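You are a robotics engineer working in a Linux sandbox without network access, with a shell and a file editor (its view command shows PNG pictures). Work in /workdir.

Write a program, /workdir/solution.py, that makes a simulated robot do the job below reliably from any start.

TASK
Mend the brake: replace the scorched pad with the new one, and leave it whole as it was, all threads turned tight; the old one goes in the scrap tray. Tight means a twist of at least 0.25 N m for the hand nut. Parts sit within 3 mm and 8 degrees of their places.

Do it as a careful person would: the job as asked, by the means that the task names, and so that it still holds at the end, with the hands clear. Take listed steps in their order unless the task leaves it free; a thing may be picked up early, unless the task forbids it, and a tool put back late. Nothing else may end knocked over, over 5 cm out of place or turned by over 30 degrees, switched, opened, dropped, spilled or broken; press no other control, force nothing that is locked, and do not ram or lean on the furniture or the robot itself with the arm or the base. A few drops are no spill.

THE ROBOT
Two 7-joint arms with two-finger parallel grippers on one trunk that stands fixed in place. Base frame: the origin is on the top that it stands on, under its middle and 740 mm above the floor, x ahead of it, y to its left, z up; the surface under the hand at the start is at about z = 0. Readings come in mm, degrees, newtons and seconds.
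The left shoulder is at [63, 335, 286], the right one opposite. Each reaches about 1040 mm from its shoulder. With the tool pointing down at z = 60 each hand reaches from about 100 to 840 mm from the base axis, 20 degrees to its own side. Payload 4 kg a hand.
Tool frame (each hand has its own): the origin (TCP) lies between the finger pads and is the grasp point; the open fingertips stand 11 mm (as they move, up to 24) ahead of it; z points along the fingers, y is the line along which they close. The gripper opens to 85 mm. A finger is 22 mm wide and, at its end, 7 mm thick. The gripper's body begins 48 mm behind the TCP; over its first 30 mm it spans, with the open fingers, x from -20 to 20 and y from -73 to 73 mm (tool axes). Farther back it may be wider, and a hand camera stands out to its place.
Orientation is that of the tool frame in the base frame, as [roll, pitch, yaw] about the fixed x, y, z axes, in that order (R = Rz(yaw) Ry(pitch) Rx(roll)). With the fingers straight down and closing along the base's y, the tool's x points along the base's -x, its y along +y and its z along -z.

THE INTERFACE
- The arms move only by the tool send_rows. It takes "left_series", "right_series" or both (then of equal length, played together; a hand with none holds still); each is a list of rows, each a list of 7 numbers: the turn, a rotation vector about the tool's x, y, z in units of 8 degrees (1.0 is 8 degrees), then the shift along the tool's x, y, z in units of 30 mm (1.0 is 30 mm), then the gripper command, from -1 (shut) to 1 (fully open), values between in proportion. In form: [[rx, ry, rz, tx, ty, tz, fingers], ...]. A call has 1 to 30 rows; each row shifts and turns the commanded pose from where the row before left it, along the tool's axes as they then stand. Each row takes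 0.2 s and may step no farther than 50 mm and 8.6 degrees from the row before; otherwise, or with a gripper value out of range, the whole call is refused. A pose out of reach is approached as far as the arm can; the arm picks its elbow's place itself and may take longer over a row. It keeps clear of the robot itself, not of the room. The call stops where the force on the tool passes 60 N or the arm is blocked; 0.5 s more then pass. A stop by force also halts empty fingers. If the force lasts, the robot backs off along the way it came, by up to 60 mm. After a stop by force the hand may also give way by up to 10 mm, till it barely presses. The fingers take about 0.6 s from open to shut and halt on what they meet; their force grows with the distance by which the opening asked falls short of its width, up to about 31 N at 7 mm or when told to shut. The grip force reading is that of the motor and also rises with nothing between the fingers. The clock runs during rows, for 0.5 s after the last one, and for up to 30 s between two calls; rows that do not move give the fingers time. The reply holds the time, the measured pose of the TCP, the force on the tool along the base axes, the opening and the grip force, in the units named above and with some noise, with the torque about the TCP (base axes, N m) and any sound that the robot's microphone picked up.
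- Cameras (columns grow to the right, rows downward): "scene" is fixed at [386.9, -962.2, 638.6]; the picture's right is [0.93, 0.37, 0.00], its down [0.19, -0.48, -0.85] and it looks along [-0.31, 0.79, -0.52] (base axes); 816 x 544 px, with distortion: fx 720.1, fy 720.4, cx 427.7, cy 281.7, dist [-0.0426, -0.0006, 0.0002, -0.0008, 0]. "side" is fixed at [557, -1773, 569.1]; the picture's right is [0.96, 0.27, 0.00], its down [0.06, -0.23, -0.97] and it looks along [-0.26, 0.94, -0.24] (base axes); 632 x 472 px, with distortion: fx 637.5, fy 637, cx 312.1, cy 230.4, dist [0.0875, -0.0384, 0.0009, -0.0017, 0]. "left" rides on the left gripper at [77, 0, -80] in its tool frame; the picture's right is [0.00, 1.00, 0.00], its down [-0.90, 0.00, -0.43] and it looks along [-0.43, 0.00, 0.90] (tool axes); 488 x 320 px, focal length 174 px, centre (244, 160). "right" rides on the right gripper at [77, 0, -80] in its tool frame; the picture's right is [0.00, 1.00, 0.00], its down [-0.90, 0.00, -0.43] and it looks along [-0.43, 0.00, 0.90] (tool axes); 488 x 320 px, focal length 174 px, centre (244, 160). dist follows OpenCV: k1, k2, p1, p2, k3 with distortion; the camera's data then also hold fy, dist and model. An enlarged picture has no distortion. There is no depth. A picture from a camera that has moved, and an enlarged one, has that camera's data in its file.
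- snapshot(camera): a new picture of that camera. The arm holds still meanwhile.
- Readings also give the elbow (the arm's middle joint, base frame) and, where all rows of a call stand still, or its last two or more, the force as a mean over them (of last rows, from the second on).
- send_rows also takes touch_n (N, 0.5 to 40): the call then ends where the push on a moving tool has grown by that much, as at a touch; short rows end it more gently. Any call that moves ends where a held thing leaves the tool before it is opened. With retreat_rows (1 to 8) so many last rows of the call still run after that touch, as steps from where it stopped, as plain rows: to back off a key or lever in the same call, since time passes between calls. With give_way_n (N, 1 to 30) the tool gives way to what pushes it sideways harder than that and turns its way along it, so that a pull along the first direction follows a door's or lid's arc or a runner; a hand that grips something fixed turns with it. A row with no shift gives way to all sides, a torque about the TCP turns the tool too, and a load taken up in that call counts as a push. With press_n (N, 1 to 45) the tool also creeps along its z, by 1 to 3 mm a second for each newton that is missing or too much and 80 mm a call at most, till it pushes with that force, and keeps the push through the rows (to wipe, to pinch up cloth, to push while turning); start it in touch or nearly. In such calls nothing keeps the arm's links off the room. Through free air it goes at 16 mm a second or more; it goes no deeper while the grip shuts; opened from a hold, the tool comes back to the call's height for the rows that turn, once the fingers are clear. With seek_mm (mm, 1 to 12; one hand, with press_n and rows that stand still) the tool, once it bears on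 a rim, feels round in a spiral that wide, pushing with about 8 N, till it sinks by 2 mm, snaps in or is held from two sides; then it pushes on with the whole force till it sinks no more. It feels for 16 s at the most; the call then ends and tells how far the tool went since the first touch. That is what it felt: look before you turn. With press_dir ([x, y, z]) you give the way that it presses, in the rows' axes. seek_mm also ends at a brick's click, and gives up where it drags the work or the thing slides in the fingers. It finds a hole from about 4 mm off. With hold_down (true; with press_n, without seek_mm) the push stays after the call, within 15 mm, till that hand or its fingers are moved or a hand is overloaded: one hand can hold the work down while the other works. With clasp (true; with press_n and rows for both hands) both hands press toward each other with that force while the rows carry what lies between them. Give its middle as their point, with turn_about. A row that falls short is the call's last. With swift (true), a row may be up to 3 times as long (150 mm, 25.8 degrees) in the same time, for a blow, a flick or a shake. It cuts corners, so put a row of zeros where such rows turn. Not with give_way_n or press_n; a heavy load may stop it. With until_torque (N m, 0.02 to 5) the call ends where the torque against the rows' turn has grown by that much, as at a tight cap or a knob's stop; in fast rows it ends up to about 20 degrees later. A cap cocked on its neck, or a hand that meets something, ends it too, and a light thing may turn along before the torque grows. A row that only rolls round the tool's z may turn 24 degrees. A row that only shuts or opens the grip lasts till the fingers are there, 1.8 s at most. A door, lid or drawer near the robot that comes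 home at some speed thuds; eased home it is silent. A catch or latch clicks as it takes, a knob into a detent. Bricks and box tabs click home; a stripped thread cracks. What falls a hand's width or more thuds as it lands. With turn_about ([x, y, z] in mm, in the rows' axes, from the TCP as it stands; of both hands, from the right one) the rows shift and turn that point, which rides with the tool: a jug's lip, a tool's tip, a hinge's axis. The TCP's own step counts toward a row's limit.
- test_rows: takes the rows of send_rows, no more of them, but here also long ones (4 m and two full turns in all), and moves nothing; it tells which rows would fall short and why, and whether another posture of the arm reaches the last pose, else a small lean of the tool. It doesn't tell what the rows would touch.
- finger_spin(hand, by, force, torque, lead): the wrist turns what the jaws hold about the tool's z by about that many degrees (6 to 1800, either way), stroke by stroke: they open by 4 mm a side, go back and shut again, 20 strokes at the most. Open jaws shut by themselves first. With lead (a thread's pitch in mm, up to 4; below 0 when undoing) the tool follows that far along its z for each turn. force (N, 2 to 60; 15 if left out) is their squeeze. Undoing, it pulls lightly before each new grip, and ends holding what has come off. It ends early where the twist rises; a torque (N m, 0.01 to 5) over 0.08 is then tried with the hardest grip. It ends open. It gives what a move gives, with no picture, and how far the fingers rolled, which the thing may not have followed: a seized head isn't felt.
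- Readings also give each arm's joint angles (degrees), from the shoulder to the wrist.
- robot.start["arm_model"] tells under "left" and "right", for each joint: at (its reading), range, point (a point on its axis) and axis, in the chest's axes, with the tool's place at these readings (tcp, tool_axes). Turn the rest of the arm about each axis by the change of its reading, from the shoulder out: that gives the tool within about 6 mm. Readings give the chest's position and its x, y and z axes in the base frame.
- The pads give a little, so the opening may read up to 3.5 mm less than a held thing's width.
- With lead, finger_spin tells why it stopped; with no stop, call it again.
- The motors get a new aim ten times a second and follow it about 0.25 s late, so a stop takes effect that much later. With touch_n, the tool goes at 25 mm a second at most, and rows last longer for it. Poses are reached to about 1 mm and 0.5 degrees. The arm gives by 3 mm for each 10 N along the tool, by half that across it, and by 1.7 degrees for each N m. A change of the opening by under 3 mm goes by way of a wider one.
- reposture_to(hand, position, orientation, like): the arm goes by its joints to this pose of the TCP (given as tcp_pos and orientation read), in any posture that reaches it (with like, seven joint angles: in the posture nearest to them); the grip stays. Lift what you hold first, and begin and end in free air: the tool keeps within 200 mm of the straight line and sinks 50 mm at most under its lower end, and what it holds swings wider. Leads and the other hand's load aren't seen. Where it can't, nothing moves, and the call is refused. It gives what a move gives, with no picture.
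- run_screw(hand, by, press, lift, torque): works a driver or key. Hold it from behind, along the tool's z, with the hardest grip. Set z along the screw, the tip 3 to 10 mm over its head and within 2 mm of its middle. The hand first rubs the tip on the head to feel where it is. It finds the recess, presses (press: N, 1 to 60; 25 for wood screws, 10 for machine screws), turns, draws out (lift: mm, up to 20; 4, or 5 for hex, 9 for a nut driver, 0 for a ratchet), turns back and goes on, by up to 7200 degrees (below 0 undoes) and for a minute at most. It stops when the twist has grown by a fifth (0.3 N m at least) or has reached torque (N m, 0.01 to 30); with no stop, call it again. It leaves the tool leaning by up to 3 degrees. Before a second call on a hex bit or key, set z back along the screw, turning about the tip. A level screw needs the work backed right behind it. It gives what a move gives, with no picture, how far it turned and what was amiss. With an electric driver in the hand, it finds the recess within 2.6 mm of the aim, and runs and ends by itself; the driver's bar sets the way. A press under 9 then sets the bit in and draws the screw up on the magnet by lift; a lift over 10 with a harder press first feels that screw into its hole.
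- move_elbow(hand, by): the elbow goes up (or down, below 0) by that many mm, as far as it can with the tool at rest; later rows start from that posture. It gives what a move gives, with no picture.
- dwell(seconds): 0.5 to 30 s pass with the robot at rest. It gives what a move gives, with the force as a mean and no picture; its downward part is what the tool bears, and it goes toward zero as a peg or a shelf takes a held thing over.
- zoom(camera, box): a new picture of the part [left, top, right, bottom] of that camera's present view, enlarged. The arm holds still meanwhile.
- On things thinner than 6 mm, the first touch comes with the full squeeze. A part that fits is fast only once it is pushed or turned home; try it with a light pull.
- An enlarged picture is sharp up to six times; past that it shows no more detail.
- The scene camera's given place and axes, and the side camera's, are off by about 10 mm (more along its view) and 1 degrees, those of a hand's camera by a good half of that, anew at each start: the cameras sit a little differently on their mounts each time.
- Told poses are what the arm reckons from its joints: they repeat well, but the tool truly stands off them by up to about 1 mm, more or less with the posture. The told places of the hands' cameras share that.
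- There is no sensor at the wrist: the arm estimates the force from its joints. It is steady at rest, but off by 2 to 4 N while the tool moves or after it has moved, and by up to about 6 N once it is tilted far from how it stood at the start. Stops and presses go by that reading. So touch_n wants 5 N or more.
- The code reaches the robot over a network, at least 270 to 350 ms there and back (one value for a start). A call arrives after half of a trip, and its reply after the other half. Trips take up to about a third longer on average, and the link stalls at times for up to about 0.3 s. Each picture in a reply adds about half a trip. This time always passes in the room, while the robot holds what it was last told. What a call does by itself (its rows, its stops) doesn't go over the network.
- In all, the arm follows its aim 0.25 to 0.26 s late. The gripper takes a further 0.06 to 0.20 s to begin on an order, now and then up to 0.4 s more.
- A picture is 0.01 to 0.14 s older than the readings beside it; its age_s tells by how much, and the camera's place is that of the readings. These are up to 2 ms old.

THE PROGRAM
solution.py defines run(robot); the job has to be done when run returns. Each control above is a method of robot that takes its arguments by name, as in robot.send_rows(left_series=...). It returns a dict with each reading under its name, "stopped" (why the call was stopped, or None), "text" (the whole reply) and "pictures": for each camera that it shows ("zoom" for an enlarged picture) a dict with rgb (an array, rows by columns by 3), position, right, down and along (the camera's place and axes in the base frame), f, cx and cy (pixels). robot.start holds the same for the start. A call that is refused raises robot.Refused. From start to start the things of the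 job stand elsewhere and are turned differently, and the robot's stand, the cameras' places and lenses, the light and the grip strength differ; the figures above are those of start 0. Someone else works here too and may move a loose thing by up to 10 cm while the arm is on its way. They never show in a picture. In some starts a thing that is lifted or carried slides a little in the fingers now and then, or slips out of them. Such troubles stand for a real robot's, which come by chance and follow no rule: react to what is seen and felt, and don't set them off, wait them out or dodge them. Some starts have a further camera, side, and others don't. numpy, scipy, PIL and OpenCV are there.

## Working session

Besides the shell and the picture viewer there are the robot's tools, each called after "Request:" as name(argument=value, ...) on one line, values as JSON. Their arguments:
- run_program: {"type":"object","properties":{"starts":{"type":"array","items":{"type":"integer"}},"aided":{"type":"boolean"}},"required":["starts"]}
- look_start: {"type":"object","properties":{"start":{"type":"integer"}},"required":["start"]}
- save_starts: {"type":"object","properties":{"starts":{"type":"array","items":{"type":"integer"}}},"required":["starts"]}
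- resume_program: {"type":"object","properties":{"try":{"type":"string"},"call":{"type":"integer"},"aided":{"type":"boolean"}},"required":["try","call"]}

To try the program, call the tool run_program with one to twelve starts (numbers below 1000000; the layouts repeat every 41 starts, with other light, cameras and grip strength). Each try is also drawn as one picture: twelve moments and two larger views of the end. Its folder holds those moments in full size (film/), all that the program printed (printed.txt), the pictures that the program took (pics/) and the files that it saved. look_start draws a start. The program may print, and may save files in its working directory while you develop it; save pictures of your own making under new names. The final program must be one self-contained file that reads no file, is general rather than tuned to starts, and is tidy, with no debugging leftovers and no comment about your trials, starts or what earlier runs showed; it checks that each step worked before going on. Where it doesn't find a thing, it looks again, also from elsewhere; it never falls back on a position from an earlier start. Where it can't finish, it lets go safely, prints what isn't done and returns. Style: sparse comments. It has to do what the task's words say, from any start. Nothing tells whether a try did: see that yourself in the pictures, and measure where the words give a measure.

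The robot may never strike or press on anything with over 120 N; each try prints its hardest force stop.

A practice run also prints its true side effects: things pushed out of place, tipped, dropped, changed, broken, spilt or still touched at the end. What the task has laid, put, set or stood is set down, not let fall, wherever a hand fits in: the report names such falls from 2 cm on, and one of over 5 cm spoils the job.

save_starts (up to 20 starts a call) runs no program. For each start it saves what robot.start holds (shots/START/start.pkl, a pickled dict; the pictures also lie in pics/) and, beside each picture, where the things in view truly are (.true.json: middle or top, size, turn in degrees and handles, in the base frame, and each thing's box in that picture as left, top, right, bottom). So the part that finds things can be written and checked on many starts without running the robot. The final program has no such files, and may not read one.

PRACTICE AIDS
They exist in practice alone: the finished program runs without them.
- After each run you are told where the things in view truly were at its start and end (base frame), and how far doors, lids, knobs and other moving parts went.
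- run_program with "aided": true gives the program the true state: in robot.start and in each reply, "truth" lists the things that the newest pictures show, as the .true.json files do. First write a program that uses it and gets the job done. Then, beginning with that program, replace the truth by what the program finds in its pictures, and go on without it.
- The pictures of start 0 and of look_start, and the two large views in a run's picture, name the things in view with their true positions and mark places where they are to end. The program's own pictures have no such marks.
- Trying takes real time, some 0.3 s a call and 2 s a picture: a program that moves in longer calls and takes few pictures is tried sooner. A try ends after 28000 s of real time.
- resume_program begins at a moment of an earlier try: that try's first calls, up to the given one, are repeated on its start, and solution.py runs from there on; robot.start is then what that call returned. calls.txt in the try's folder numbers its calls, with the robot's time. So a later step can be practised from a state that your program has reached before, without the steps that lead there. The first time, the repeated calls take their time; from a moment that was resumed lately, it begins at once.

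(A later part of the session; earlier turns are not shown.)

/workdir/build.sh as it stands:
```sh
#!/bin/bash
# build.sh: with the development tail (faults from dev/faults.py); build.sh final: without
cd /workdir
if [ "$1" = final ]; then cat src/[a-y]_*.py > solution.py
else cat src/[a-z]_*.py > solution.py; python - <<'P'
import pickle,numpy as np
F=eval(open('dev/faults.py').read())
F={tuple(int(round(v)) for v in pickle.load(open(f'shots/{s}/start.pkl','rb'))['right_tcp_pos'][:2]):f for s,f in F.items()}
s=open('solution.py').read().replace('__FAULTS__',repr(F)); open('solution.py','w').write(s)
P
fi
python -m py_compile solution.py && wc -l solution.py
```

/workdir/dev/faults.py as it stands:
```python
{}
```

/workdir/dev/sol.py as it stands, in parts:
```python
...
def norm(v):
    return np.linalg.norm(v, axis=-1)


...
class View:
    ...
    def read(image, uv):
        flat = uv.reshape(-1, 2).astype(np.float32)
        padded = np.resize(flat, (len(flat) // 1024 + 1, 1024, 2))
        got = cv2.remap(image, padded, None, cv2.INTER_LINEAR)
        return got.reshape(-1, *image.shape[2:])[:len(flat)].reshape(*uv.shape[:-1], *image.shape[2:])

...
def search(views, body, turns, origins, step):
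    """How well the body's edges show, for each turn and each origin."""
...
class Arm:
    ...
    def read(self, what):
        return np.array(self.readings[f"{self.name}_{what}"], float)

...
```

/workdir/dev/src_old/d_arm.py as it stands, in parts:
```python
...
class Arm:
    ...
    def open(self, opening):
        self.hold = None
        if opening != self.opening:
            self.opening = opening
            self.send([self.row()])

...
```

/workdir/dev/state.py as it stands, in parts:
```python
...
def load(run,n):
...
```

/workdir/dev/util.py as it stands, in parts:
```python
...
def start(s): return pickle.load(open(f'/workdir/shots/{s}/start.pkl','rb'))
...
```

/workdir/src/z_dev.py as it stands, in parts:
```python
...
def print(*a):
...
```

View /workdir/pics/t307.png

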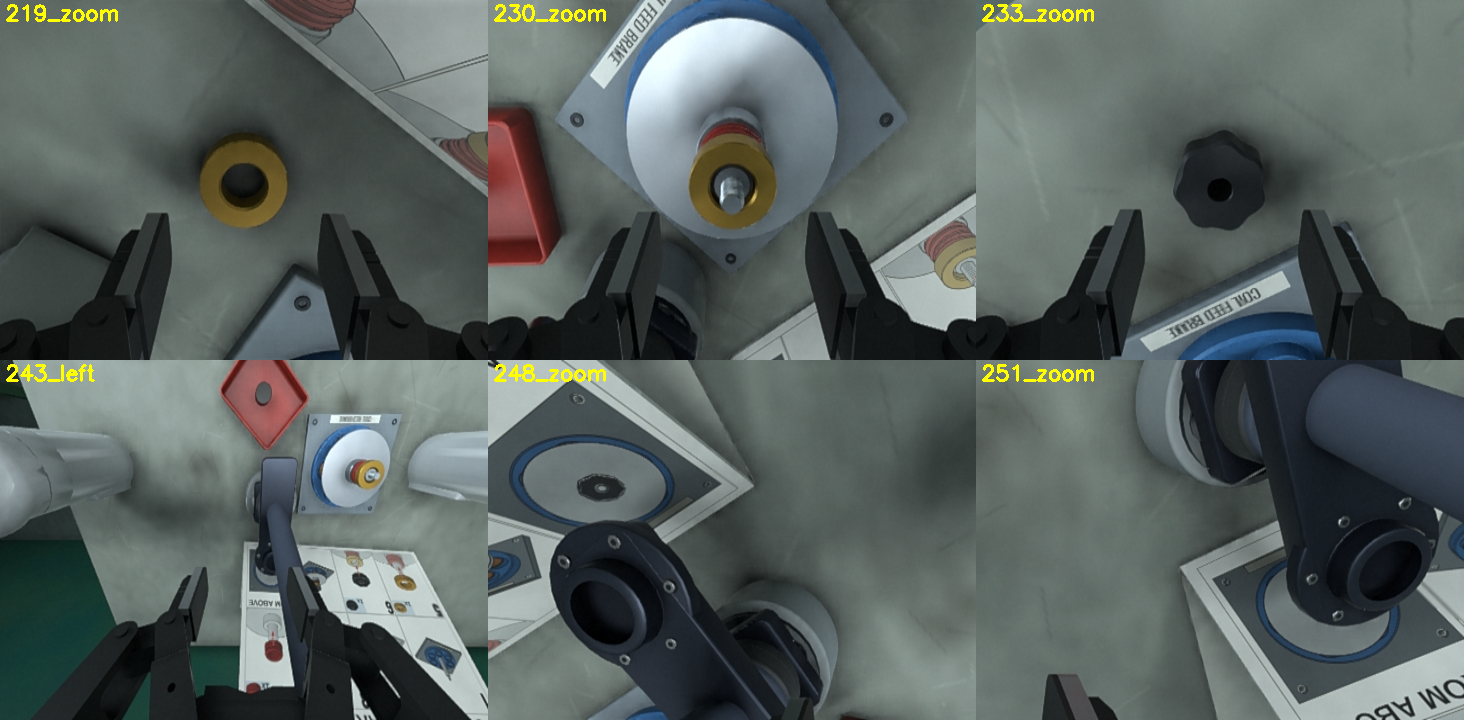

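Request:
run_program(starts=[307,301,309,311], aided=true)

```text
start 307: the program ran to its end; ended at 621 s after 265 calls; force stops 0; side effects: none; picture: runs/038_start307/film.png
truly, at the start (base frame, mm): new pad middle [173.0, -124.0, 10.0], turned -169.0 degrees; pad middle [50.0, -106.0, 32.0], turned 90.0 degrees; pad middle [12.0, -128.0, 32.0], turned 90.0 degrees; pad middle [88.0, -172.0, 32.0], turned 90.0 degrees; pressure plate middle [50.0, -150.0, 52.0], turned 90.0 degrees; brake spring middle [50.0, -150.0, 73.0], turned 90.0 degrees; thrust collar middle [50.0, -150.0, 88.0], turned 90.0 degrees; hand nut middle [50.0, -150.0, 102.0], turned 90.0 degrees; scorched pad middle [88.0, -128.0, 32.0], turned 90.0 degrees
truly, at the end (base frame, mm): new pad middle [88.0, -128.0, 32.0], turned 120.0 degrees; pad middle [50.0, -106.0, 32.0], turned 90.0 degrees; pad middle [12.0, -128.0, 32.0], turned 90.0 degrees; pad middle [88.0, -172.0, 32.0], turned 90.0 degrees; pressure plate middle [50.0, -150.0, 52.0], turned 106.0 degrees; brake spring middle [50.0, -151.0, 73.0], turned 75.0 degrees; thrust collar middle [50.0, -150.0, 88.0], turned 170.0 degrees; hand nut middle [50.0, -150.0, 102.0], turned 139.0 degrees; scorched pad middle [152.0, 21.0, 14.0], turned 176.0 degrees; scrap tray top [156.0, 20.0, 4.0], turned -133.0 degrees; scrap tray middle [156.0, 20.0, 15.0], turned -133.0 degrees; leaflet middle [-207.0, -150.0, 133.0], turned 87.0 degrees
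[177] Setback: the thrust collar is not where it should be.
[265] The brake is mended.

start 301: the program ran to its end; ended at 714 s after 306 calls; force stops 0; side effects: none; picture: runs/038_start301/film.png
truly, at the start (base frame, mm): new pad middle [392.0, -369.0, 10.0], turned -156.0 degrees; pad middle [243.0, -314.0, 32.0], turned -45.0 degrees; pad middle [255.0, -272.0, 32.0], turned -45.0 degrees; pad middle [170.0, -294.0, 32.0], turned -45.0 degrees; pressure plate middle [212.0, -283.0, 52.0], turned -45.0 degrees; brake spring middle [212.0, -283.0, 73.0], turned -45.0 degrees; thrust collar middle [212.0, -283.0, 88.0], turned -45.0 degrees; hand nut middle [212.0, -283.0, 102.0], turned -45.0 degrees; scorched pad middle [201.0, -325.0, 32.0], turned -45.0 degrees; scrap tray top [225.0, -487.0, 4.0], turned -32.0 degrees; leaflet middle [435.0, -176.0, 133.0], turned -42.0 degrees; scrap tray middle [225.0, -487.0, 15.0], turned -32.0 degrees
truly, at the end (base frame, mm): new pad middle [200.0, -326.0, 32.0], turned 178.0 degrees; pad middle [243.0, -314.0, 32.0], turned -45.0 degrees; pad middle [255.0, -272.0, 32.0], turned -45.0 degrees; pad middle [170.0, -294.0, 32.0], turned -45.0 degrees; pressure plate middle [212.0, -283.0, 52.0], turned 87.0 degrees; brake spring middle [213.0, -283.0, 73.0], turned -50.0 degrees; thrust collar middle [212.0, -283.0, 88.0], turned -103.0 degrees; hand nut middle [212.0, -283.0, 102.0], turned 130.0 degrees; scorched pad middle [220.0, -481.0, 14.0], turned -47.0 degrees; scrap tray top [225.0, -487.0, 4.0], turned -32.0 degrees; scrap tray middle [225.0, -487.0, 15.0], turned -32.0 degrees; leaflet middle [435.0, -176.0, 133.0], turned -42.0 degrees
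[100] Setback: the brake spring slipped out of the fingers.
[232] Setback: the hand nut is not where it should be.
[306] The brake is mended.

start 309: the program ran to its end; ended at 661 s after 303 calls; force stops 0; side effects: none; picture: runs/038_start309/film.png
truly, at the start (base frame, mm): new pad middle [247.0, -542.0, 10.0], turned -160.0 degrees; pad middle [243.0, -314.0, 32.0], turned -45.0 degrees; pad middle [255.0, -272.0, 32.0], turned -45.0 degrees; pad middle [170.0, -294.0, 32.0], turned -45.0 degrees; pressure plate middle [212.0, -283.0, 52.0], turned -45.0 degrees; brake spring middle [212.0, -283.0, 73.0], turned -45.0 degrees; thrust collar middle [212.0, -283.0, 88.0], turned -45.0 degrees; hand nut middle [212.0, -283.0, 102.0], turned -45.0 degrees; scorched pad middle [201.0, -325.0, 32.0], turned -45.0 degrees; scrap tray top [375.0, -381.0, 4.0], turned 8.0 degrees; leaflet middle [456.0, -79.0, 133.0], turned -60.0 degrees; scrap tray middle [375.0, -381.0, 15.0], turned 8.0 degrees
truly, at the end (base frame, mm): new pad middle [201.0, -325.0, 32.0], turned 68.0 degrees; pad middle [243.0, -314.0, 32.0], turned -45.0 degrees; pad middle [255.0, -272.0, 32.0], turned -45.0 degrees; pad middle [169.0, -294.0, 32.0], turned -46.0 degrees; pressure plate middle [212.0, -283.0, 52.0], turned -33.0 degrees; brake spring middle [211.0, -282.0, 73.0], turned -49.0 degrees; thrust collar middle [212.0, -282.0, 88.0], turned -6.0 degrees; hand nut middle [212.0, -283.0, 102.0], turned 10.0 degrees; scorched pad middle [375.0, -379.0, 14.0], turned -27.0 degrees; scrap tray top [375.0, -381.0, 4.0], turned 8.0 degrees; scrap tray middle [375.0, -381.0, 15.0], turned 8.0 degrees; leaflet middle [456.0, -79.0, 133.0], turned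 -60.0 degrees
[105] Setback: the brake spring slipped out of the fingers.
[173] Setback: the new pad slipped out of the fingers.
[190] Setback: the fingers did not get hold of the new pad.
[303] The brake is mended.

start 311: the program ran to its end; ended at 613 s after 272 calls; force stops 0; side effects: none; picture: runs/038_start311/film.png
truly, at the start (base frame, mm): new pad middle [244.0, -306.0, 10.0], turned -99.0 degrees; pad middle [172.0, -243.0, 32.0], turned -45.0 degrees; pad middle [110.0, -181.0, 32.0], turned -45.0 degrees; pad middle [99.0, -224.0, 32.0], turned -45.0 degrees; pressure plate middle [141.0, -212.0, 52.0], turned -45.0 degrees; brake spring middle [141.0, -212.0, 73.0], turned -45.0 degrees; thrust collar middle [141.0, -212.0, 88.0], turned -45.0 degrees; hand nut middle [141.0, -212.0, 102.0], turned -45.0 degrees; scorched pad middle [130.0, -255.0, 32.0], turned -45.0 degrees; scrap tray top [240.0, -459.0, 4.0], turned 130.0 degrees; leaflet middle [388.0, -108.0, 133.0], turned -42.0 degrees; scrap tray middle [240.0, -459.0, 15.0], turned 130.0 degrees
truly, at the end (base frame, mm): new pad middle [130.0, -254.0, 32.0], turned -88.0 degrees; pad middle [172.0, -243.0, 32.0], turned -45.0 degrees; pad middle [110.0, -181.0, 32.0], turned -45.0 degrees; pad middle [99.0, -223.0, 32.0], turned -50.0 degrees; pressure plate middle [142.0, -212.0, 52.0], turned -60.0 degrees; brake spring middle [142.0, -213.0, 73.0], turned -75.0 degrees; thrust collar middle [141.0, -212.0, 88.0], turned -47.0 degrees; hand nut middle [141.0, -212.0, 102.0], turned -6.0 degrees; scorched pad middle [242.0, -456.0, 14.0], turned -42.0 degrees; scrap tray top [240.0, -459.0, 4.0], turned 130.0 degrees; scrap tray middle [240.0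, -459.0, 15.0], turned 130.0 degrees; leaflet middle [388.0, -108.0, 133.0], turned -42.0 degrees
[129] Setback: the pressure plate is out of reach.
[272] The brake is mended.
```

```bash
cd /workdir && cat > solution.py <<'P'
def run(robot):
    s = robot.start
    print(s["clock"], s["left_tcp_pos"], s["left_orientation"], s["left_gripper_width"], s["stopped"])
    print(s["text"][:600])
    for cam in ("left", "scene", "side", "left", "scene", "side"):
        r = robot.snapshot(camera=cam)
        print(cam, r.get("clock"), [(t["name"], t.get("centre"), t.get("tilt")) for t in r.get("truth", []) if "nut" in t["name"]])
P
```

```text
(no output)
```

Request:
resume_program(try="037_start307", call=202, aided=true)

```text
start 307: the program ran to its end; ended at 426 s after 6 calls; force stops 0; side effects: fb nut on the floor; picture: runs/039_start307/film.png
truly, at the start (base frame, mm): new pad middle [173.0, -124.0, 10.0], turned -169.0 degrees; pad middle [50.0, -106.0, 32.0], turned 90.0 degrees; pad middle [12.0, -128.0, 32.0], turned 90.0 degrees; pad middle [88.0, -172.0, 32.0], turned 90.0 degrees; pressure plate middle [50.0, -150.0, 52.0], turned 90.0 degrees; brake spring middle [50.0, -150.0, 73.0], turned 90.0 degrees; thrust collar middle [50.0, -150.0, 88.0], turned 90.0 degrees; hand nut middle [50.0, -150.0, 102.0], turned 90.0 degrees; scorched pad middle [88.0, -128.0, 32.0], turned 90.0 degrees
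truly, at the end (base frame, mm): new pad middle [88.0, -128.0, 32.0], turned 114.0 degrees; pad middle [50.0, -106.0, 32.0], turned 90.0 degrees; pad middle [12.0, -128.0, 32.0], turned 90.0 degrees; pad middle [88.0, -172.0, 32.0], turned 90.0 degrees; pressure plate middle [50.0, -150.0, 53.0], turned 120.0 degrees; brake spring middle [50.0, -151.0, 73.0], turned 88.0 degrees; thrust collar middle [49.0, -150.0, 88.0], turned 146.0 degrees; scorched pad middle [159.0, 21.0, 14.0], turned 176.0 degrees; scrap tray top [156.0, 20.0, 4.0], turned -133.0 degrees; scrap tray middle [156.0, 20.0, 15.0], turned -133.0 degrees; leaflet middle [-207.0, -150.0, 133.0], turned 87.0 degrees
422.6 [48.9, -149.2, 143.8] [179.7, -0.5, -16.4] 0.0 stopped in row 7 (left hand): the held thing left the tool; the commanded pose is now the measured one
clock: 422.6
left_tcp_pos: [48.9, -149.2, 143.8]
left_orientation: [179.7, -0.5, -16.4]
left_contact_force: [-0.9, 1.7, 0.0]
left_torque: [-0.22, -0.22, -0.17]
left_gripper_width: 0.0
left_gripper_force: 34.7
left_joint angles: [106.0, 33.3, 22.4, 95.0, -14.5, 54.3, -62.0]
left_elbow: [1.0, 105.1, 636.0]
right_tcp_pos: [224.5, -780.8, 305.1]
right_orientation: [179.8, 0.1, 150.0]
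right_contact_force: [-1.4, 1.3, -1.3]
right_torque: [-0.2, -0.24, -0.12]
right_gripper_width: 85.2
right_gripper_force: 0.1
right_joint angles: [-49.3, 25.6, 33.6, 77.2, -14.2, 81.3, -127.7]
right_elbow: [176.1, -473
left None [('hand nut', [299.0, 26.0, -708.0], 160)]
scene None [('hand nut', [292.0, 264.0, -716.0], 97)]
side None []
left None []
scene None []
side None []
```

```bash
cd /workdir && ./build.sh >/dev/null; cat dev/L; dev/L 038_start311 108 150 230
```

```text
#!/bin/bash
# L run from to
awk -v a=$2 -v b=$3 '{n=substr($1,2)+0} n>=a && n<=b' /workdir/runs/$1/log.txt | sed -e 's/the commanded pose.*//; s/ q3 [-0-9.]* q6 [-0-9.]*//; s/ q3 [-0-9.]*//; s/the force on the tool changed.*/touch/; s/  */ /g; s/ Tz [-0-9.]*//' | cut -c1-${4:-170}
[108 265] shifted brake spring [ 192.3 -351.9 10. ] 20 -> [ 191.7 -351.2 10. ] tilt 0/0 met 0.67 1.00 true ([192.0, -352.0, 10.0], 0, -75.0)
[108 265] STEP take_off pressure plate
[109 265] test: left hand would fall short: row 4, 5, 6, 7, 8, 9, 10, 11, 12, 13, 14 (row 4: the arm would meet the other arm; short by 12.0 mm and 0.0 degrees; another posture of the ar
[110 265] test: left hand would fall short: row 4, 5, 6, 7, 8, 9, 10, 11, 12, 13, 14, 15, 16, 17, 18 (row 4: the arm would meet the other arm; short by 12.0 mm and 0.0 degrees; another p
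[111 265] test: left hand would fall short: row 4, 5, 6, 7, 8, 9, 10, 11, 12, 13, 14, 15, 16, 17, 18, 19, 20, 21, 22 (row 4: the arm would meet the other arm; short by 12.0 mm and 0.0 de
[112 265] test: left hand would fall short: row 4, 5, 6, 7, 8, 9, 10, 11, 12, 13, 14, 15, 16, 17, 18, 19, 20, 21, 22, 23, 24, 25, 26 (row 4: the arm would meet the other arm; short by 12
[113 265] test: left hand would fall short: row 4, 5, 6, 7, 8, 9, 10, 11, 12, 13, 14, 15, 16, 17, 18, 19, 20, 21, 22, 23, 24, 25, 26, 27, 28 (row 4: the arm would meet the other arm; sho
[114 265] test: left hand would fall short: row 4, 5, 6, 7, 8, 9, 10, 11, 12, 13, 14, 15, 16, 17, 18, 19, 20, 21, 22, 23, 24, 25, 26, 27, 28, 29, 30 (row 4: the arm would meet the other 
[115 265] test: left hand would fall short: row 2, 3, 4, 5, 6, 7, 8, 9, 10, 11, 12, 13, 14, 15, 16 (row 2: the arm would meet the other arm; short by 12.0 mm and 0.0 degrees; another pos
[116 265] test: left hand would fall short: row 4, 5, 6, 7, 8, 9, 10, 11, 12, 13, 14 (row 4: the arm would meet the other arm; short by 12.0 mm and 0.0 degrees; another posture of the ar
[117 265] test: left hand would fall short: row 4, 5, 6, 7, 8, 9, 10, 11, 12, 13, 14, 15, 16, 17, 18, 19, 20, 21, 22, 23, 24 (row 4: the arm would meet the other arm; short by 12.0 mm an
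[118 272] move r 0 {'by': 300} [-103.8, -781.1, 305.3] [-179.9 0. 111.9] F [1.1, 0.9, 1.0] w 85.30 ['right hand out of reach, approached as far as the arm can: row 1']
[120 274] send r 2 [-103.7, -781.1, 305.1] [180. 0. 111.9] F [0.9, 1.4, 1.5] w 85.30 
[121 274] test: left hand would fall short: row 4, 5, 6, 7, 8, 9, 10, 11, 12, 13, 14 (row 4: the arm would meet the other arm; short by 12.0 mm and 0.0 degrees; another posture of the ar
[122 274] test: left hand would fall short: row 4, 5, 6, 7, 8, 9, 10, 11, 12, 13, 14, 15, 16, 17, 18 (row 4: the arm would meet the other arm; short by 12.0 mm and 0.0 degrees; another p
[123 274] test: left hand would fall short: row 4, 5, 6, 7, 8, 9, 10, 11, 12, 13, 14, 15, 16, 17, 18, 19, 20, 21, 22 (row 4: the arm would meet the other arm; short by 12.0 mm and 0.0 de
[124 274] test: left hand would fall short: row 4, 5, 6, 7, 8, 9, 10, 11, 12, 13, 14, 15, 16, 17, 18, 19, 20, 21, 22, 23, 24, 25, 26 (row 4: the arm would meet the other arm; short by 12
[125 274] test: left hand would fall short: row 4, 5, 6, 7, 8, 9, 10, 11, 12, 13, 14, 15, 16, 17, 18, 19, 20, 21, 22, 23, 24, 25, 26, 27, 28 (row 4: the arm would meet the other arm; sho
[126 274] test: left hand would fall short: row 4, 5, 6, 7, 8, 9, 10, 11, 12, 13, 14, 15, 16, 17, 18, 19, 20, 21, 22, 23, 24, 25, 26, 27, 28, 29, 30 (row 4: the arm would meet the other 
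[127 274] test: left hand would fall short: row 2, 3, 4, 5, 6, 7, 8, 9, 10, 11, 12, 13, 14, 15, 16 (row 2: the arm would meet the other arm; short by 12.0 mm and 0.0 degrees; another pos
[128 274] test: left hand would fall short: row 4, 5, 6, 7, 8, 9, 10, 11, 12, 13, 14 (row 4: the arm would meet the other arm; short by 12.0 mm and 0.0 degrees; another posture of the ar
[129 274] test: left hand would fall short: row 4, 5, 6, 7, 8, 9, 10, 11, 12, 13, 14, 15, 16, 17, 18, 19, 20, 21, 22, 23, 24 (row 4: the arm would meet the other arm; short by 12.0 mm an
[129 274] PRINT Setback: the pressure plate is out of reach.
[130 274] test: left hand would fall short: row 4, 5, 6, 7, 8, 9, 10, 11, 12, 13 (row 4: the arm would meet the other arm; short by 15.0 mm and 3.0 degrees; another posture of the arm re
[132 284] send l 18 [181.7, -251.4, 300.4] [-179.9 0.1 -89.9] F [-0.3, -0.5, 0.2] w 53.60 
[133 284] vote 1 []
[135 287] send l 8 [100.9, -91.6, 190.0] [ 180. 0.1 -119.8] F [1.9, -4.0, -0.3] w 53.60 
[137 290] move l 0 {'by': 300} [101.0, -91.6, 189.9] [-179.9 0.1 -119.7] F [1.0, -2.8, -1.3] w 53.60 ['left hand out of reach, approached as far as the arm can: row 1']
[139 293] send l 12 [181.2, -91.8, 189.6] [-180. -0.1 -29.9] F [0.1, -0.4, 0.7] w 53.60 
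[140 293] tumbled pressure plate 9911 -> 9 [ 141.3 -212.2 53.6] tilt 0/0 [ 141.3 -212.2 53.6] tilt 0/0 met 0.68 1.00 0.70 0.98 0.69 1.00 0.70 0.98 true ([141.0, -212.0, 53.0], 0, -45.0)
[142 302] send l 6 [142.7, -212.1, 149.5] [-179.9 0.1 -44.7] F [0.5, -1.9, 1.4] w 53.60 
[143 306] send l 20 {'touch_n': 8.0} [141.9, -212.0, 70.9] [-179.9 0.1 -44.7] F [1.3, -1.8, 1.5] w 53.60 
[143 306] felt 72.31 -1.41 None None
[144 308] send l 1 [141.8, -212.3, 71.4] [-179.9 0.1 -44.7] F [0.7, -1.2, 0.3] w 36.00 
[144 308] HOLD left pressure plate [-0.1 -0. 18.9] 0.00 36.00
[145 312] send l 16 {'touch_n': 22} [142.7, -211.8, 148.0] [-179.9 0.1 -44.7] F [-0.3, -0.7, -4.7] w 36.00 
[147 319] send l 15 [-38.2, -152.4, 66.0] [-179.9 -0.2 -74.8] F [1.3, -1.0, -3.9] w 36.00 EL 251 238 41 
[148 322] send l 13 {'touch_n': 7} [-37.9, -152.8, 29.5] [-179.9 -0.1 -74.8] F [0.1, -1.0, -3.0] w 36.00 EL 243 255 40 ["stopped in row 11 (left hand): touch
[148 322] felt 15.40 14.10 pressure plate [ -37.9 -152.8 10.6]
[149 323] send l 1 [-38.0, -152.9, 29.7] [-179.9 -0.1 -74.8] F [-0.2, -0.9, 0.9] w 52.80 EL 243 255 40 
[150 324] send l 3 [-37.7, -152.7, 67.1] [-179.9 -0.1 -74.8] F [0.1, -2.2, 0.5] w 52.80 EL 251 237 42 
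```

```bash
cd /workdir && dev/L 038_start309 165 215 230
```

```text
[165 364] shifted new pad [ 263.2 -132.6 10. ] 20 -> [ 263.8 -132.8 10. ] tilt 0/0 met 0.61 1.00 true ([264.0, -133.0, 10.0], 0, 65.0)
[167 367] send l 6 [264.9, -132.0, 71.1] [179.9 -0.2 -44.7] F [3.5, -0.8, -0.7] w 39.60 
[168 367] shifted new pad [ 263.8 -132.8 10. ] 12.00 -> [ 263.6 -133.2 10. ] tilt 0/0 met 0.63 1.00 true ([264.0, -133.0, 10.0], 0, 65.0)
[169 369] send l 1 [263.8, -132.9, 72.5] [-180. -0.1 -44.8] F [3.1, -0.4, -1.2] w 39.60 
[170 371] send l 10 {'touch_n': 8.0} [264.0, -133.6, 34.0] [180. -0.1 -44.7] F [1.4, -1.2, -1.1] w 39.60 
[170 371] felt 34.13 -0.13 None None
[171 373] send l 1 [264.2, -133.7, 34.3] [180. -0.1 -44.7] F [1.8, -1.2, -0.1] w 28.00 
[171 373] HOLD left new pad [-0.8 0. 24.3] 0.00 28.00
[172 375] send l 8 {'touch_n': 22} [263.7, -132.9, 72.1] [180. -0.1 -44.7] F [0.9, -1.3, 0.1] w 0.00 
[172 375] DROP new pad [ 263.1 -132.4 47.8]
[173 376] send l 1 [263.7, -132.9, 72.0] [180. -0.1 -44.7] F [0.7, -1.2, 0.1] w 38.80 
[173 376] PRINT Setback: the new pad slipped out of the fingers.
[175 379] send l 8 [262.5, -173.1, 300.0] [-179.8 -0.1 -60.2] F [0.2, -1.5, -0.6] w 38.80 
[176 379] vote 1 [array([ 264., -132.]), array([ 144., -300.])]
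[178 384] send l 11 [224.9, -12.7, 190.9] [-179.7 0.1 -120. ] F [1.0, 0.7, -0.8] w 38.80 
[181 388] send l 13 [304.8, -12.1, 190.7] [180. 0.1 -30.3] F [-0.3, 0.2, -0.1] w 38.80 
[182 388] tumbled new pad 3563 -> 10 [ 263.1 -133.6 10.4] tilt 0/0 [ 263.1 -133.5 10.4] tilt 0/0 met 0.67 0.99 0.66 0.98 0.64 1.00 0.41 0.81 true ([263.0, -132.0, 10.0], 0, 58.0)
[184 393] MOVED new pad [263.0, -132.0, 10.0] [271.0, -103.0, 10.0] last seen 183
[184 393] send l 8 [263.4, -133.8, 71.5] [-180. 0.2 -45.4] F [0.9, 0.9, -0.4] w 38.80 
[185 393] MOVED new pad [271.0, -103.0, 10.0] [281.0, -69.0, 10.0] last seen 184
[185 393] shifted new pad [ 263.1 -133.6 10. ] 12.00 -> None met 0.05 0.03 true ([281.0, -69.0, 10.0], 0, 58.0)
[186 394] MOVED new pad [281.0, -69.0, 10.0] [283.0, -61.0, 10.0] last seen 185
[186 394] send l 1 [263.3, -133.5, 72.2] [-180. 0.1 -45.4] F [1.0, 0.9, -0.5] w 38.80 
[187 397] send l 10 {'touch_n': 8.0} [263.2, -133.7, 34.3] [-180. 0.2 -45.4] F [1.5, 1.1, -1.2] w 38.80 
[187 397] felt 34.13 0.17 None None
[188 398] send l 1 [263.2, -133.6, 34.3] [-180. 0.2 -45.4] F [1.2, 0.9, -0.8] w 0.00 
[189 400] send l 1 [263.2, -133.6, 34.2] [-180. 0.2 -45.4] F [1.2, 0.6, -1.2] w 38.80 
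[190 402] send l 3 [263.2, -133.1, 71.7] [-180. 0.2 -45.4] F [3.1, 0.4, -1.4] w 38.80 
[190 402] PRINT Setback: the fingers did not get hold of the new pad.
[192 405] send l 8 [262.9, -173.0, 299.5] [-179.8 0.2 -60.1] F [0.1, -1.3, 0.1] w 38.80 
[193 405] vote 1 [array([282., -66.]), array([ 144., -300.])]
[195 408] send l 6 [281.9, -65.7, 189.4] [180. 0.1 -60.1] F [1.2, 0.8, -1.0] w 38.80 
[198 411] send l 9 [242.9, 54.7, 190.4] [-179.7 -0.1 -120.3] F [-1.1, 0.5, 0.5] w 38.80 
[199 411] tumbled new pad 4053 -> 9 [283.8 -62.2 10.8] tilt 0/0 [283.8 -62.2 10.7] tilt 0/0 met 0.65 1.00 0.68 0.99 0.67 1.00 0.58 1.00 true ([283.0, -61.0, 10.0], 0, 58.0)
[201 416] send l 8 [284.4, -62.9, 72.0] [-179.9 0. -120.1] F [1.0, 1.0, -1.4] w 38.80 
[202 416] shifted new pad [283.8 -62.2 10. ] 12.00 -> [284.2 -60.7 10. ] tilt 0/0 met 0.68 1.00 true ([283.0, -61.0, 10.0], 0, 58.0)
[203 418] send l 1 [284.8, -60.9, 72.0] [-179.8 0. -120.1] F [1.7, 0.2, -0.8] w 38.80 
[204 420] send l 10 {'touch_n': 8.0} [284.3, -60.4, 33.7] [-179.9 0. -120.1] F [0.0, -0.3, -1.3] w 38.80 
[204 420] felt 34.13 -0.43 None None
[205 422] send l 1 [284.4, -60.5, 34.2] [-179.8 0. -120.1] F [0.2, -0.2, -0.3] w 28.00 
[205 422] HOLD left new pad [ 0.3 0. 24.2] -0.00 28.00
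[206 424] send l 8 {'touch_n': 22} [284.3, -61.3, 71.9] [-179.8 0. -120.1] F [0.3, 0.2, -3.7] w 28.00 
[208 428] send l 15 [200.4, -325.2, 94.0] [-180. -0.1 -109.3] F [1.9, -0.5, -0.6] w 28.00 
[209 431] send l 11 {'touch_n': 9} [200.9, -325.2, 56.4] [ 179.9 0. -109.4] F [0.5, 0.9, -0.7] w 28.00 ["stopped in row 11 (left hand): touch
[209 431] felt 50.20 6.20 new pad [ 200.8 -325.5 32.2]
[210 433] send l 1 [200.7, -324.1, 56.4] [ 179.9 0. -109.4] F [0.0, 1.8, -0.7] w 39.60 
[211 434] send l 3 [200.6, -324.3, 93.7] [ 180. 0. -109.4] F [0.7, -0.6, -1.3] w 39.60 
[213 436] send l 4 [240.2, -325.0, 165.0] [ 179.8 0.1 -120.4] F [2.1, -1.1, -0.8] w 39.60 
[214 436] shifted new pad [ 201.1 -325.1 32. ] 12.00 -> [ 200.4 -325.6 32. ] tilt 0/0 met 0.77 1.00 true ([200.0, -325.0, 32.0], 0, 68.0)
[214 436] STEP put_in pressure plate
```

```bash
cd /workdir && python - <<'P'
import glob,re,numpy as np
rows=[]
for f in sorted(glob.glob('runs/0[23]*_start*/log.txt')):
    run=f.split('/')[1]
    if not (25<=int(run[:3])): continue
    L=open(f).read().split('\n')
    for i,l in enumerate(L):
        m=re.search(r'DROP (.*?) \[(.*?)\]',l)
        if not m: continue
        if any('INJECT' in x for x in L[max(0,i-3):i]): continue
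        part=m.group(1); p=np.array(m.group(2).split(),float)
        t=None
        for x in L[i+1:i+120]:
            mm=re.search(r'tumbled '+part+r'.*true \(\[(.*?)\], (\d+)',x)
            if mm: t=np.array(mm.group(1).split(','),float); tilt=mm.group(2); break
        prev=L[i-1]
        kind='lift' if "'touch_n': 22" in prev else 'lower' if 'touch_n' in prev else 'carry'
        rows.append((p[2],run,part,kind,None if t is None else round(float(np.linalg.norm((t-p)[:2]))),None if t is None else t[2],tilt))
for r in sorted(rows): print(*r)
print(len(rows), len(glob.glob('runs/02[5-9]*_start*/log.txt')+glob.glob('runs/03*_start*/log.txt')))
P
```

```text
13.9 035_start37 thrust collar lower 16 5.0 0
30.9 026_start40 hand nut lower 11 9.0 180
31.9 034_start229 thrust collar lift 1 5.0 0
33.5 030_start40 thrust collar lift 2 5.0 0
41.4 036_start17 hand nut lift 5 9.0 0
41.7 035_start40 thrust collar carry 12 5.0 0
42.7 032_start223 thrust collar carry 0 5.0 0
47.8 038_start309 new pad lift 0 10.0 0
48.0 026_start37 hand nut carry 14 9.0 0
48.1 036_start23 scorched pad lift 1 10.0 0
48.3 035_start7 hand nut carry 13 9.0 0
48.8 035_start4 new pad carry 41 10.0 0
49.3 032_start221 pressure plate carry 3 11.0 0
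62.6 032_start212 scorched pad lift 1 32.0 0
70.8 034_start235 new pad carry 155 10.0 0
95.9 026_start40 pressure plate carry 6 11.0 0
115.2 036_start33 hand nut carry 78 111.0 0
123.4 035_start27 thrust collar carry 101 10.0 163
124.0 035_start39 thrust collar lift 2 88.0 0
124.2 033_start229 thrust collar carry 109 5.0 0
124.6 036_start31 hand nut carry 124 9.0 180
128.1 032_start214 brake spring carry 251 17.0 90
128.4 026_start40 brake spring carry 139 10.0 0
128.5 031_start203 brake spring carry 193 10.0 0
128.7 038_start301 brake spring lift 1 73.0 0
129.2 038_start309 brake spring carry 1 73.0 0
129.8 035_start37 brake spring lift 1 73.0 0
170.4 032_start223 pressure plate carry 47 11.0 0
283.8 031_start210 hand nut carry 36 9.0 0
29 92
```

```bash
cd /workdir && cat tab.py; python - <<'P'
import json,glob,numpy as np,pickle
for s in range(41):
    T={}
    for f in glob.glob(f'shots/{s}/**/*.true.json',recursive=True):
        j=json.load(open(f))
        for t in (j if isinstance(j,list) else j.get('things',j)):
            if isinstance(t,dict) and 'centre' in t: T[t['name']]=t
    st=pickle.load(open(f'shots/{s}/start.pkl','rb'))
    g=lambda n:(np.round(T[n]['centre'][:2]).astype(int).tolist(),T[n]['yaw']) if n in T else None
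    print(s,g('pressure plate') or g('hand nut'),'tray',g('scrap tray'),'pad',g('new pad') and g('new pad')[0],'leaf',g('leaflet'),'side' in st['pictures'])
P
```

```text
import json,glob,pickle,numpy as np
for s in range(40):
    T={}
    for f in sorted(glob.glob(f'shots/{s}/pics/*.true.json')):
        for t in json.load(open(f))['things']:
            k=t['name']
            if k=='pad': k='pad'+str(t['centre'][:2])
            if k not in T or 'top' in t: T[k]=t
    d=pickle.load(open(f'shots/{s}/start.pkl','rb'))
    g=lambda k:(T[k].get('centre',T[k].get('top')),T[k]['yaw']) if k in T else None
    print(s,'nut',g('hand nut'),'sc',g('scorched pad'),'new',g('new pad'),'tray',g('scrap tray'),'leaf',g('leaflet'))
    print('    R',d['right_tcp_pos'],'L',d['left_tcp_pos'],'cam',d['pictures']['scene']['position'],list(d['pictures']),d['arm_model']['right']['point'][0],[k for k in T if not k.startswith('pad') and k not in('hand nut','scorched pad','new pad','scrap tray','leaflet','pressure plate','brake spring','thrust collar')], T['pressure plate']['size'],T['hand nut']['size'])
0 ([106, -177], -45.0) tray None pad [150, -355] leaf ([323, -2], -39.0) True
1 ([212, -283], -45.0) tray ([343, -363], 52.0) pad [446, -549] leaf ([412, -86], -30.0) True
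2 ([150, 50], -90.0) tray ([210, -250], -90.0) pad [183, -79] leaf ([476, -12], -102.0) True
3 ([50, -150], 90.0) tray None pad [188, -91] leaf None True
4 ([212, -283], -45.0) tray ([467, -453], -45.0) pad [368, -346] leaf ([381, -88], -29.0) True
5 ([212, -283], -45.0) tray ([370, -511], 14.0) pad [270, -402] leaf ([340, -122], -36.0) True
6 ([212, -283], -45.0) tray ([467, -453], -45.0) pad [275, -480] leaf ([358, -115], -43.0) True
7 ([212, 283], -135.0) tray None pad [363, 327] leaf ([466, 93], -148.0) True
8 ([150, 50], -90.0) tray None pad [3, -109] leaf ([490, 19], -85.0) True
9 ([212, -283], -45.0) tray ([467, -453], -45.0) pad [316, -453] leaf ([395, -35], -29.0) True
10 ([150, -150], -90.0) tray ([210, -450], -90.0) pad [30, -153] leaf ([405, -279], -86.0) True
11 ([177, -248], -45.0) tray ([308, -368], 25.0) pad [176, -457] leaf ([421, -115], -57.0) True
12 ([150, 150], -90.0) tray ([210, -150], -90.0) pad [227, 22] leaf ([476, 195], -77.0) True
13 ([212, -283], -45.0) tray ([467, -453], -45.0) pad [256, -526] leaf ([389, -47], -44.0) True
14 ([212, -283], -45.0) tray ([225, -486], -32.0) pad [392, -369] leaf ([435, -176], -42.0) True
15 ([141, -212], -45.0) tray ([396, -382], -45.0) pad [275, -437] leaf ([294, 62], -43.0) True
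16 ([150, 150], -90.0) tray ([210, -150], -90.0) pad [118, 23] leaf ([499, 121], -98.0) True
17 ([100, -200], 90.0) tray None pad [234, -37] leaf None True
18 ([212, -283], -45.0) tray ([381, -381], 155.0) pad [229, -540] leaf ([527, -160], -36.0) True
19 ([150, -50], -90.0) tray None pad [46, -190] leaf ([466, -34], -100.0) True
20 ([50, -150], 90.0) tray ([156, 20], -133.0) pad [173, -124] leaf None True
21 ([71, -141], -45.0) tray ([325, -311], -45.0) pad [174, -279] leaf ([242, 40], -44.0) True
22 ([212, -283], -45.0) tray ([375, -381], 8.0) pad [247, -542] leaf ([456, -79], -60.0) True
23 ([212, -283], -45.0) tray ([467, -453], -45.0) pad [291, -422] leaf ([448, -113], -52.0) True
24 ([141, -212], -45.0) tray ([240, -459], 130.0) pad [244, -306] leaf ([388, -108], -42.0) True
25 ([212, -283], -45.0) tray ([291, -560], -64.0) pad [329, -215] leaf ([363, -23], -38.0) True
26 ([50, -150], 90.0) tray None pad [185, 152] leaf None True
27 ([106, -177], -45.0) tray ([254, -420], -26.0) pad [215, -124] leaf ([385, -16], -62.0) True
28 ([212, 283], -135.0) tray ([112, 151], 47.0) pad [2, 123] leaf ([488, 147], -129.0) True
29 ([212, -283], -45.0) tray ([467, -453], -45.0) pad [238, -445] leaf ([399, -85], -25.0) True
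30 ([177, -247], -45.0) tray ([431, -417], -45.0) pad [290, -324] leaf ([353, -55], -52.0) True
31 ([212, -283], -45.0) tray ([380, -376], -100.0) pad [349, -559] leaf ([396, -25], -51.0) True
32 ([141, -212], -45.0) tray ([316, -330], -159.0) pad [262, -450] leaf ([383, 27], -52.0) True
33 ([212, -283], -45.0) tray ([371, -374], 53.0) pad [364, -576] leaf ([492, -154], -51.0) True
34 ([212, -283], -45.0) tray ([392, -442], 102.0) pad [243, -441] leaf ([402, -94], -55.0) True
35 ([212, 283], -135.0) tray ([78, 122], -147.0) pad [61, 243] leaf ([458, 211], -122.0) True
36 ([212, -283], -45.0) tray ([375, -349], 48.0) pad [427, -533] leaf ([437, -77], -42.0) True
37 ([212, -283], -45.0) tray ([372, -393], 129.0) pad [197, -452] leaf ([406, -69], -56.0) True
38 ([212, -283], -45.0) tray ([373, -489], -117.0) pad [450, -406] leaf ([507, -120], -53.0) True
39 ([50, -150], 90.0) tray None pad [155, -29] leaf None True
40 ([141, -212], -45.0) tray ([264, -490], 47.0) pad [339, -259] leaf ([240, 41], -45.0) True
```

```bash
cd /workdir && cat dev/util.py | head -60; python - <<'P'
import glob,re,numpy as np,pickle
seen={}
for f in sorted(glob.glob('runs/03[1-48]_start*/log.txt')):
    s=int(f.split('start')[1].split('/')[0])%41
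    t=open(f).read()
    m=re.findall(r'room \[(.*?)\] leaflet \[(.*?)\] reach \[(.*?)\]',t)
    if not m: continue
    b,l,r=[np.array(x.split(),float) for x in m[-1]]
    seen[s]=(b,l,r)
def R(a): a=np.radians(a); return np.array([[np.cos(a),-np.sin(a)],[np.sin(a),np.cos(a)]])
for s,(b,l,r) in sorted(seen.items()):
    yaw=round(b[2]/45)*45
    o=lambda p:np.round((np.array(p[:2])-b[:2])@R(yaw)).astype(int)
    print(s,yaw,'robot',o([0,0]),'leaf',o(l),round((l[2]-yaw+180)%360-180),'reach',r.astype(int))
P
```

```text
import sys,json,glob,pickle,time,cv2,numpy as np
np.set_printoptions(precision=1,suppress=True,linewidth=200)
src=''.join(open(f).read() for f in sorted(glob.glob('/workdir/src/[a-y]_*.py')))
if open('/workdir/dev/sol.py').read()!=src: open('/workdir/dev/sol.py','w').write(src)
from sol import *
def truth(s):
    T={}
    for f in sorted(glob.glob(f'/workdir/shots/{s}/pics/*.true.json')):
        for t in json.load(open(f))['things']:
            T[t['name']]=np.array([*t.get('centre',t.get('top'))[:2],t['yaw']])
    return T
def start(s): return pickle.load(open(f'/workdir/shots/{s}/start.pkl','rb'))
def pic(f):
    c=json.load(open(f+'.json')); c['rgb']=cv2.imread(f+'.png')[:,:,::-1]; return c
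def tool_of(c):
    C=np.array([c['right'],c['down'],c['along']]).T; N=np.array([[0,1,0],[-.9027,0,-.4304],[-.4304,0,.9027]]).T
    R=C@N.T; return R,np.array(c['position'])-R@[77,0,-80]
def draw(v,body,axes,origin,im=None,col=(0,255,0),k=1):
    if im is None:
        im=(255*v.rgb[:,:,::-1]**.7*(0.6+0.4*v.free[...,None])).astype(np.uint8).copy(); im=cv2.resize(im,None,fx=k,fy=k)
    for u in v.project(body.edges(v,axes,origin)[0]@axes.T+origin): cv2.circle(im,(int((u[0]+.5)*k),int((u[1]+.5)*k)),1 if k>1 else 0,col,-1)
    return im
def tile(ims,cols,out='/workdir/pics/t.png',k=1):
    h=max(i.shape[0] for i in ims); w=max(i.shape[1] for i in ims)
    ims=[np.pad(i,((0,h-i.shape[0]),(0,w-i.shape[1]),(0,0))) for i in ims]
    while len(ims)%cols: ims.append(ims[0]*0)
    im=np.vstack([np.hstack(ims[i:i+cols]) for i in range(0,len(ims),cols)])
    cv2.imwrite(out,cv2.resize(im,None,fx=k,fy=k,interpolation=cv2.INTER_AREA))
0 -45 robot [-201   51] leaf [ 28 279] 6 reach [589 396 521 233]
1 -45 robot [-352   51] leaf [ -1 286] 16 reach [584 468 591 233]
2 -90 robot [  50 -149] leaf [ 63 329] -12 reach [586 468 595 230]
3 90 robot [150  48] leaf [ 93 256] -14 reach [524 401 591 229]
4 -45 robot [-349   48] leaf [-16 259] 16 reach [589 477 586 236]
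5 -45 robot [-348   50] leaf [-20 206] 9 reach [591 469 586 240]
6 -45 robot [-354   49] leaf [-18 225] 2 reach [380 466 610 230]
7 225 robot [351  50] leaf [-44 314] -12 reach [585 450 588 233]
8 -90 robot [  50 -151] leaf [ 31 338] 6 reach [587 454 588 231]
9 -45 robot [-352   52] leaf [-49 311] 16 reach [590 482 592 233]
10 -90 robot [-150 -150] leaf [129 256] 3 reach [590 483 590 230]
11 -45 robot [-302   52] leaf [ 79 268] -14 reach [583 480 542 232]
12 -90 robot [ 150 -149] leaf [-47 329] 13 reach [591 470 592 235]
13 -45 robot [-350   50] leaf [-42 295] 1 reach [584 396 585 228]
14 -45 robot [-351   50] leaf [ 80 235] 2 reach [585 363 591 229]
15 -45 robot [-250   49] leaf [-86 304] 2 reach [570 407 486 234]
16 -90 robot [ 152 -150] leaf [ 30 353] -8 reach [592 477 589 231]
17 90 robot [202 100] leaf [-93 243] -5 reach [576 357 586 229]
18 -45 robot [-349   49] leaf [137 314] 10 reach [587 469 585 228]
19 -90 robot [ -50 -150] leaf [-16 318] -10 reach [588 479 593 230]
20 90 robot [152  49] leaf [  1 260] -3 reach [527 369 582 229]
21 -45 robot [-150   48] leaf [ -7 250] 1 reach [228 369 518 229]
22 -45 robot [-350   51] leaf [ 28 320] -15 reach [590 472 586 233]
23 -45 robot [-348   51] leaf [ 47 291] -6 reach [584 410 584 232]
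24 -45 robot [-249   51] leaf [102 254] 3 reach [591 370 486 232]
25 -45 robot [-349   50] leaf [-77 292] 8 reach [587 415 585 233]
26 90 robot [150  47] leaf [-114  276] -18 reach [525 433 595 229]
27 -45 robot [-200   48] leaf [ 85 312] -17 reach [589 477 520 235]
28 -135 robot [352  48] leaf [-97 296] 6 reach [591 412 575 230]
29 -45 robot [-348   52] leaf [ -7 277] 20 reach [588 460 585 232]
30 -45 robot [-300   48] leaf [-14 262] -8 reach [579 385 535 211]
31 -45 robot [-350   50] leaf [-52 315] -6 reach [587 433 585 233]
32 -45 robot [-249   53] leaf [  2 345] -7 reach [587 465 539 237]
33 -45 robot [-349   49] leaf [110 288] -6 reach [588 404 588 236]
34 -45 robot [-351   50] leaf [  1 270] -10 reach [583 401 588 234]
35 -135 robot [349  50] leaf [-124  228] 14 reach [586 478 589 227]
36 -45 robot [-350   53] leaf [ 11 306] 4 reach [226 415 586 243]
37 -45 robot [-349   52] leaf [-13 292] -11 reach [590 427 584 232]
38 -45 robot [-350   53] leaf [ 99 331] -8 reach [589 456 586 231]
39 90 robot [152  49] leaf [139 235] 1 reach [551 333 582 229]
40 -45 robot [-249   51] leaf [-107  251] 0 reach [552 370 539 232]
```

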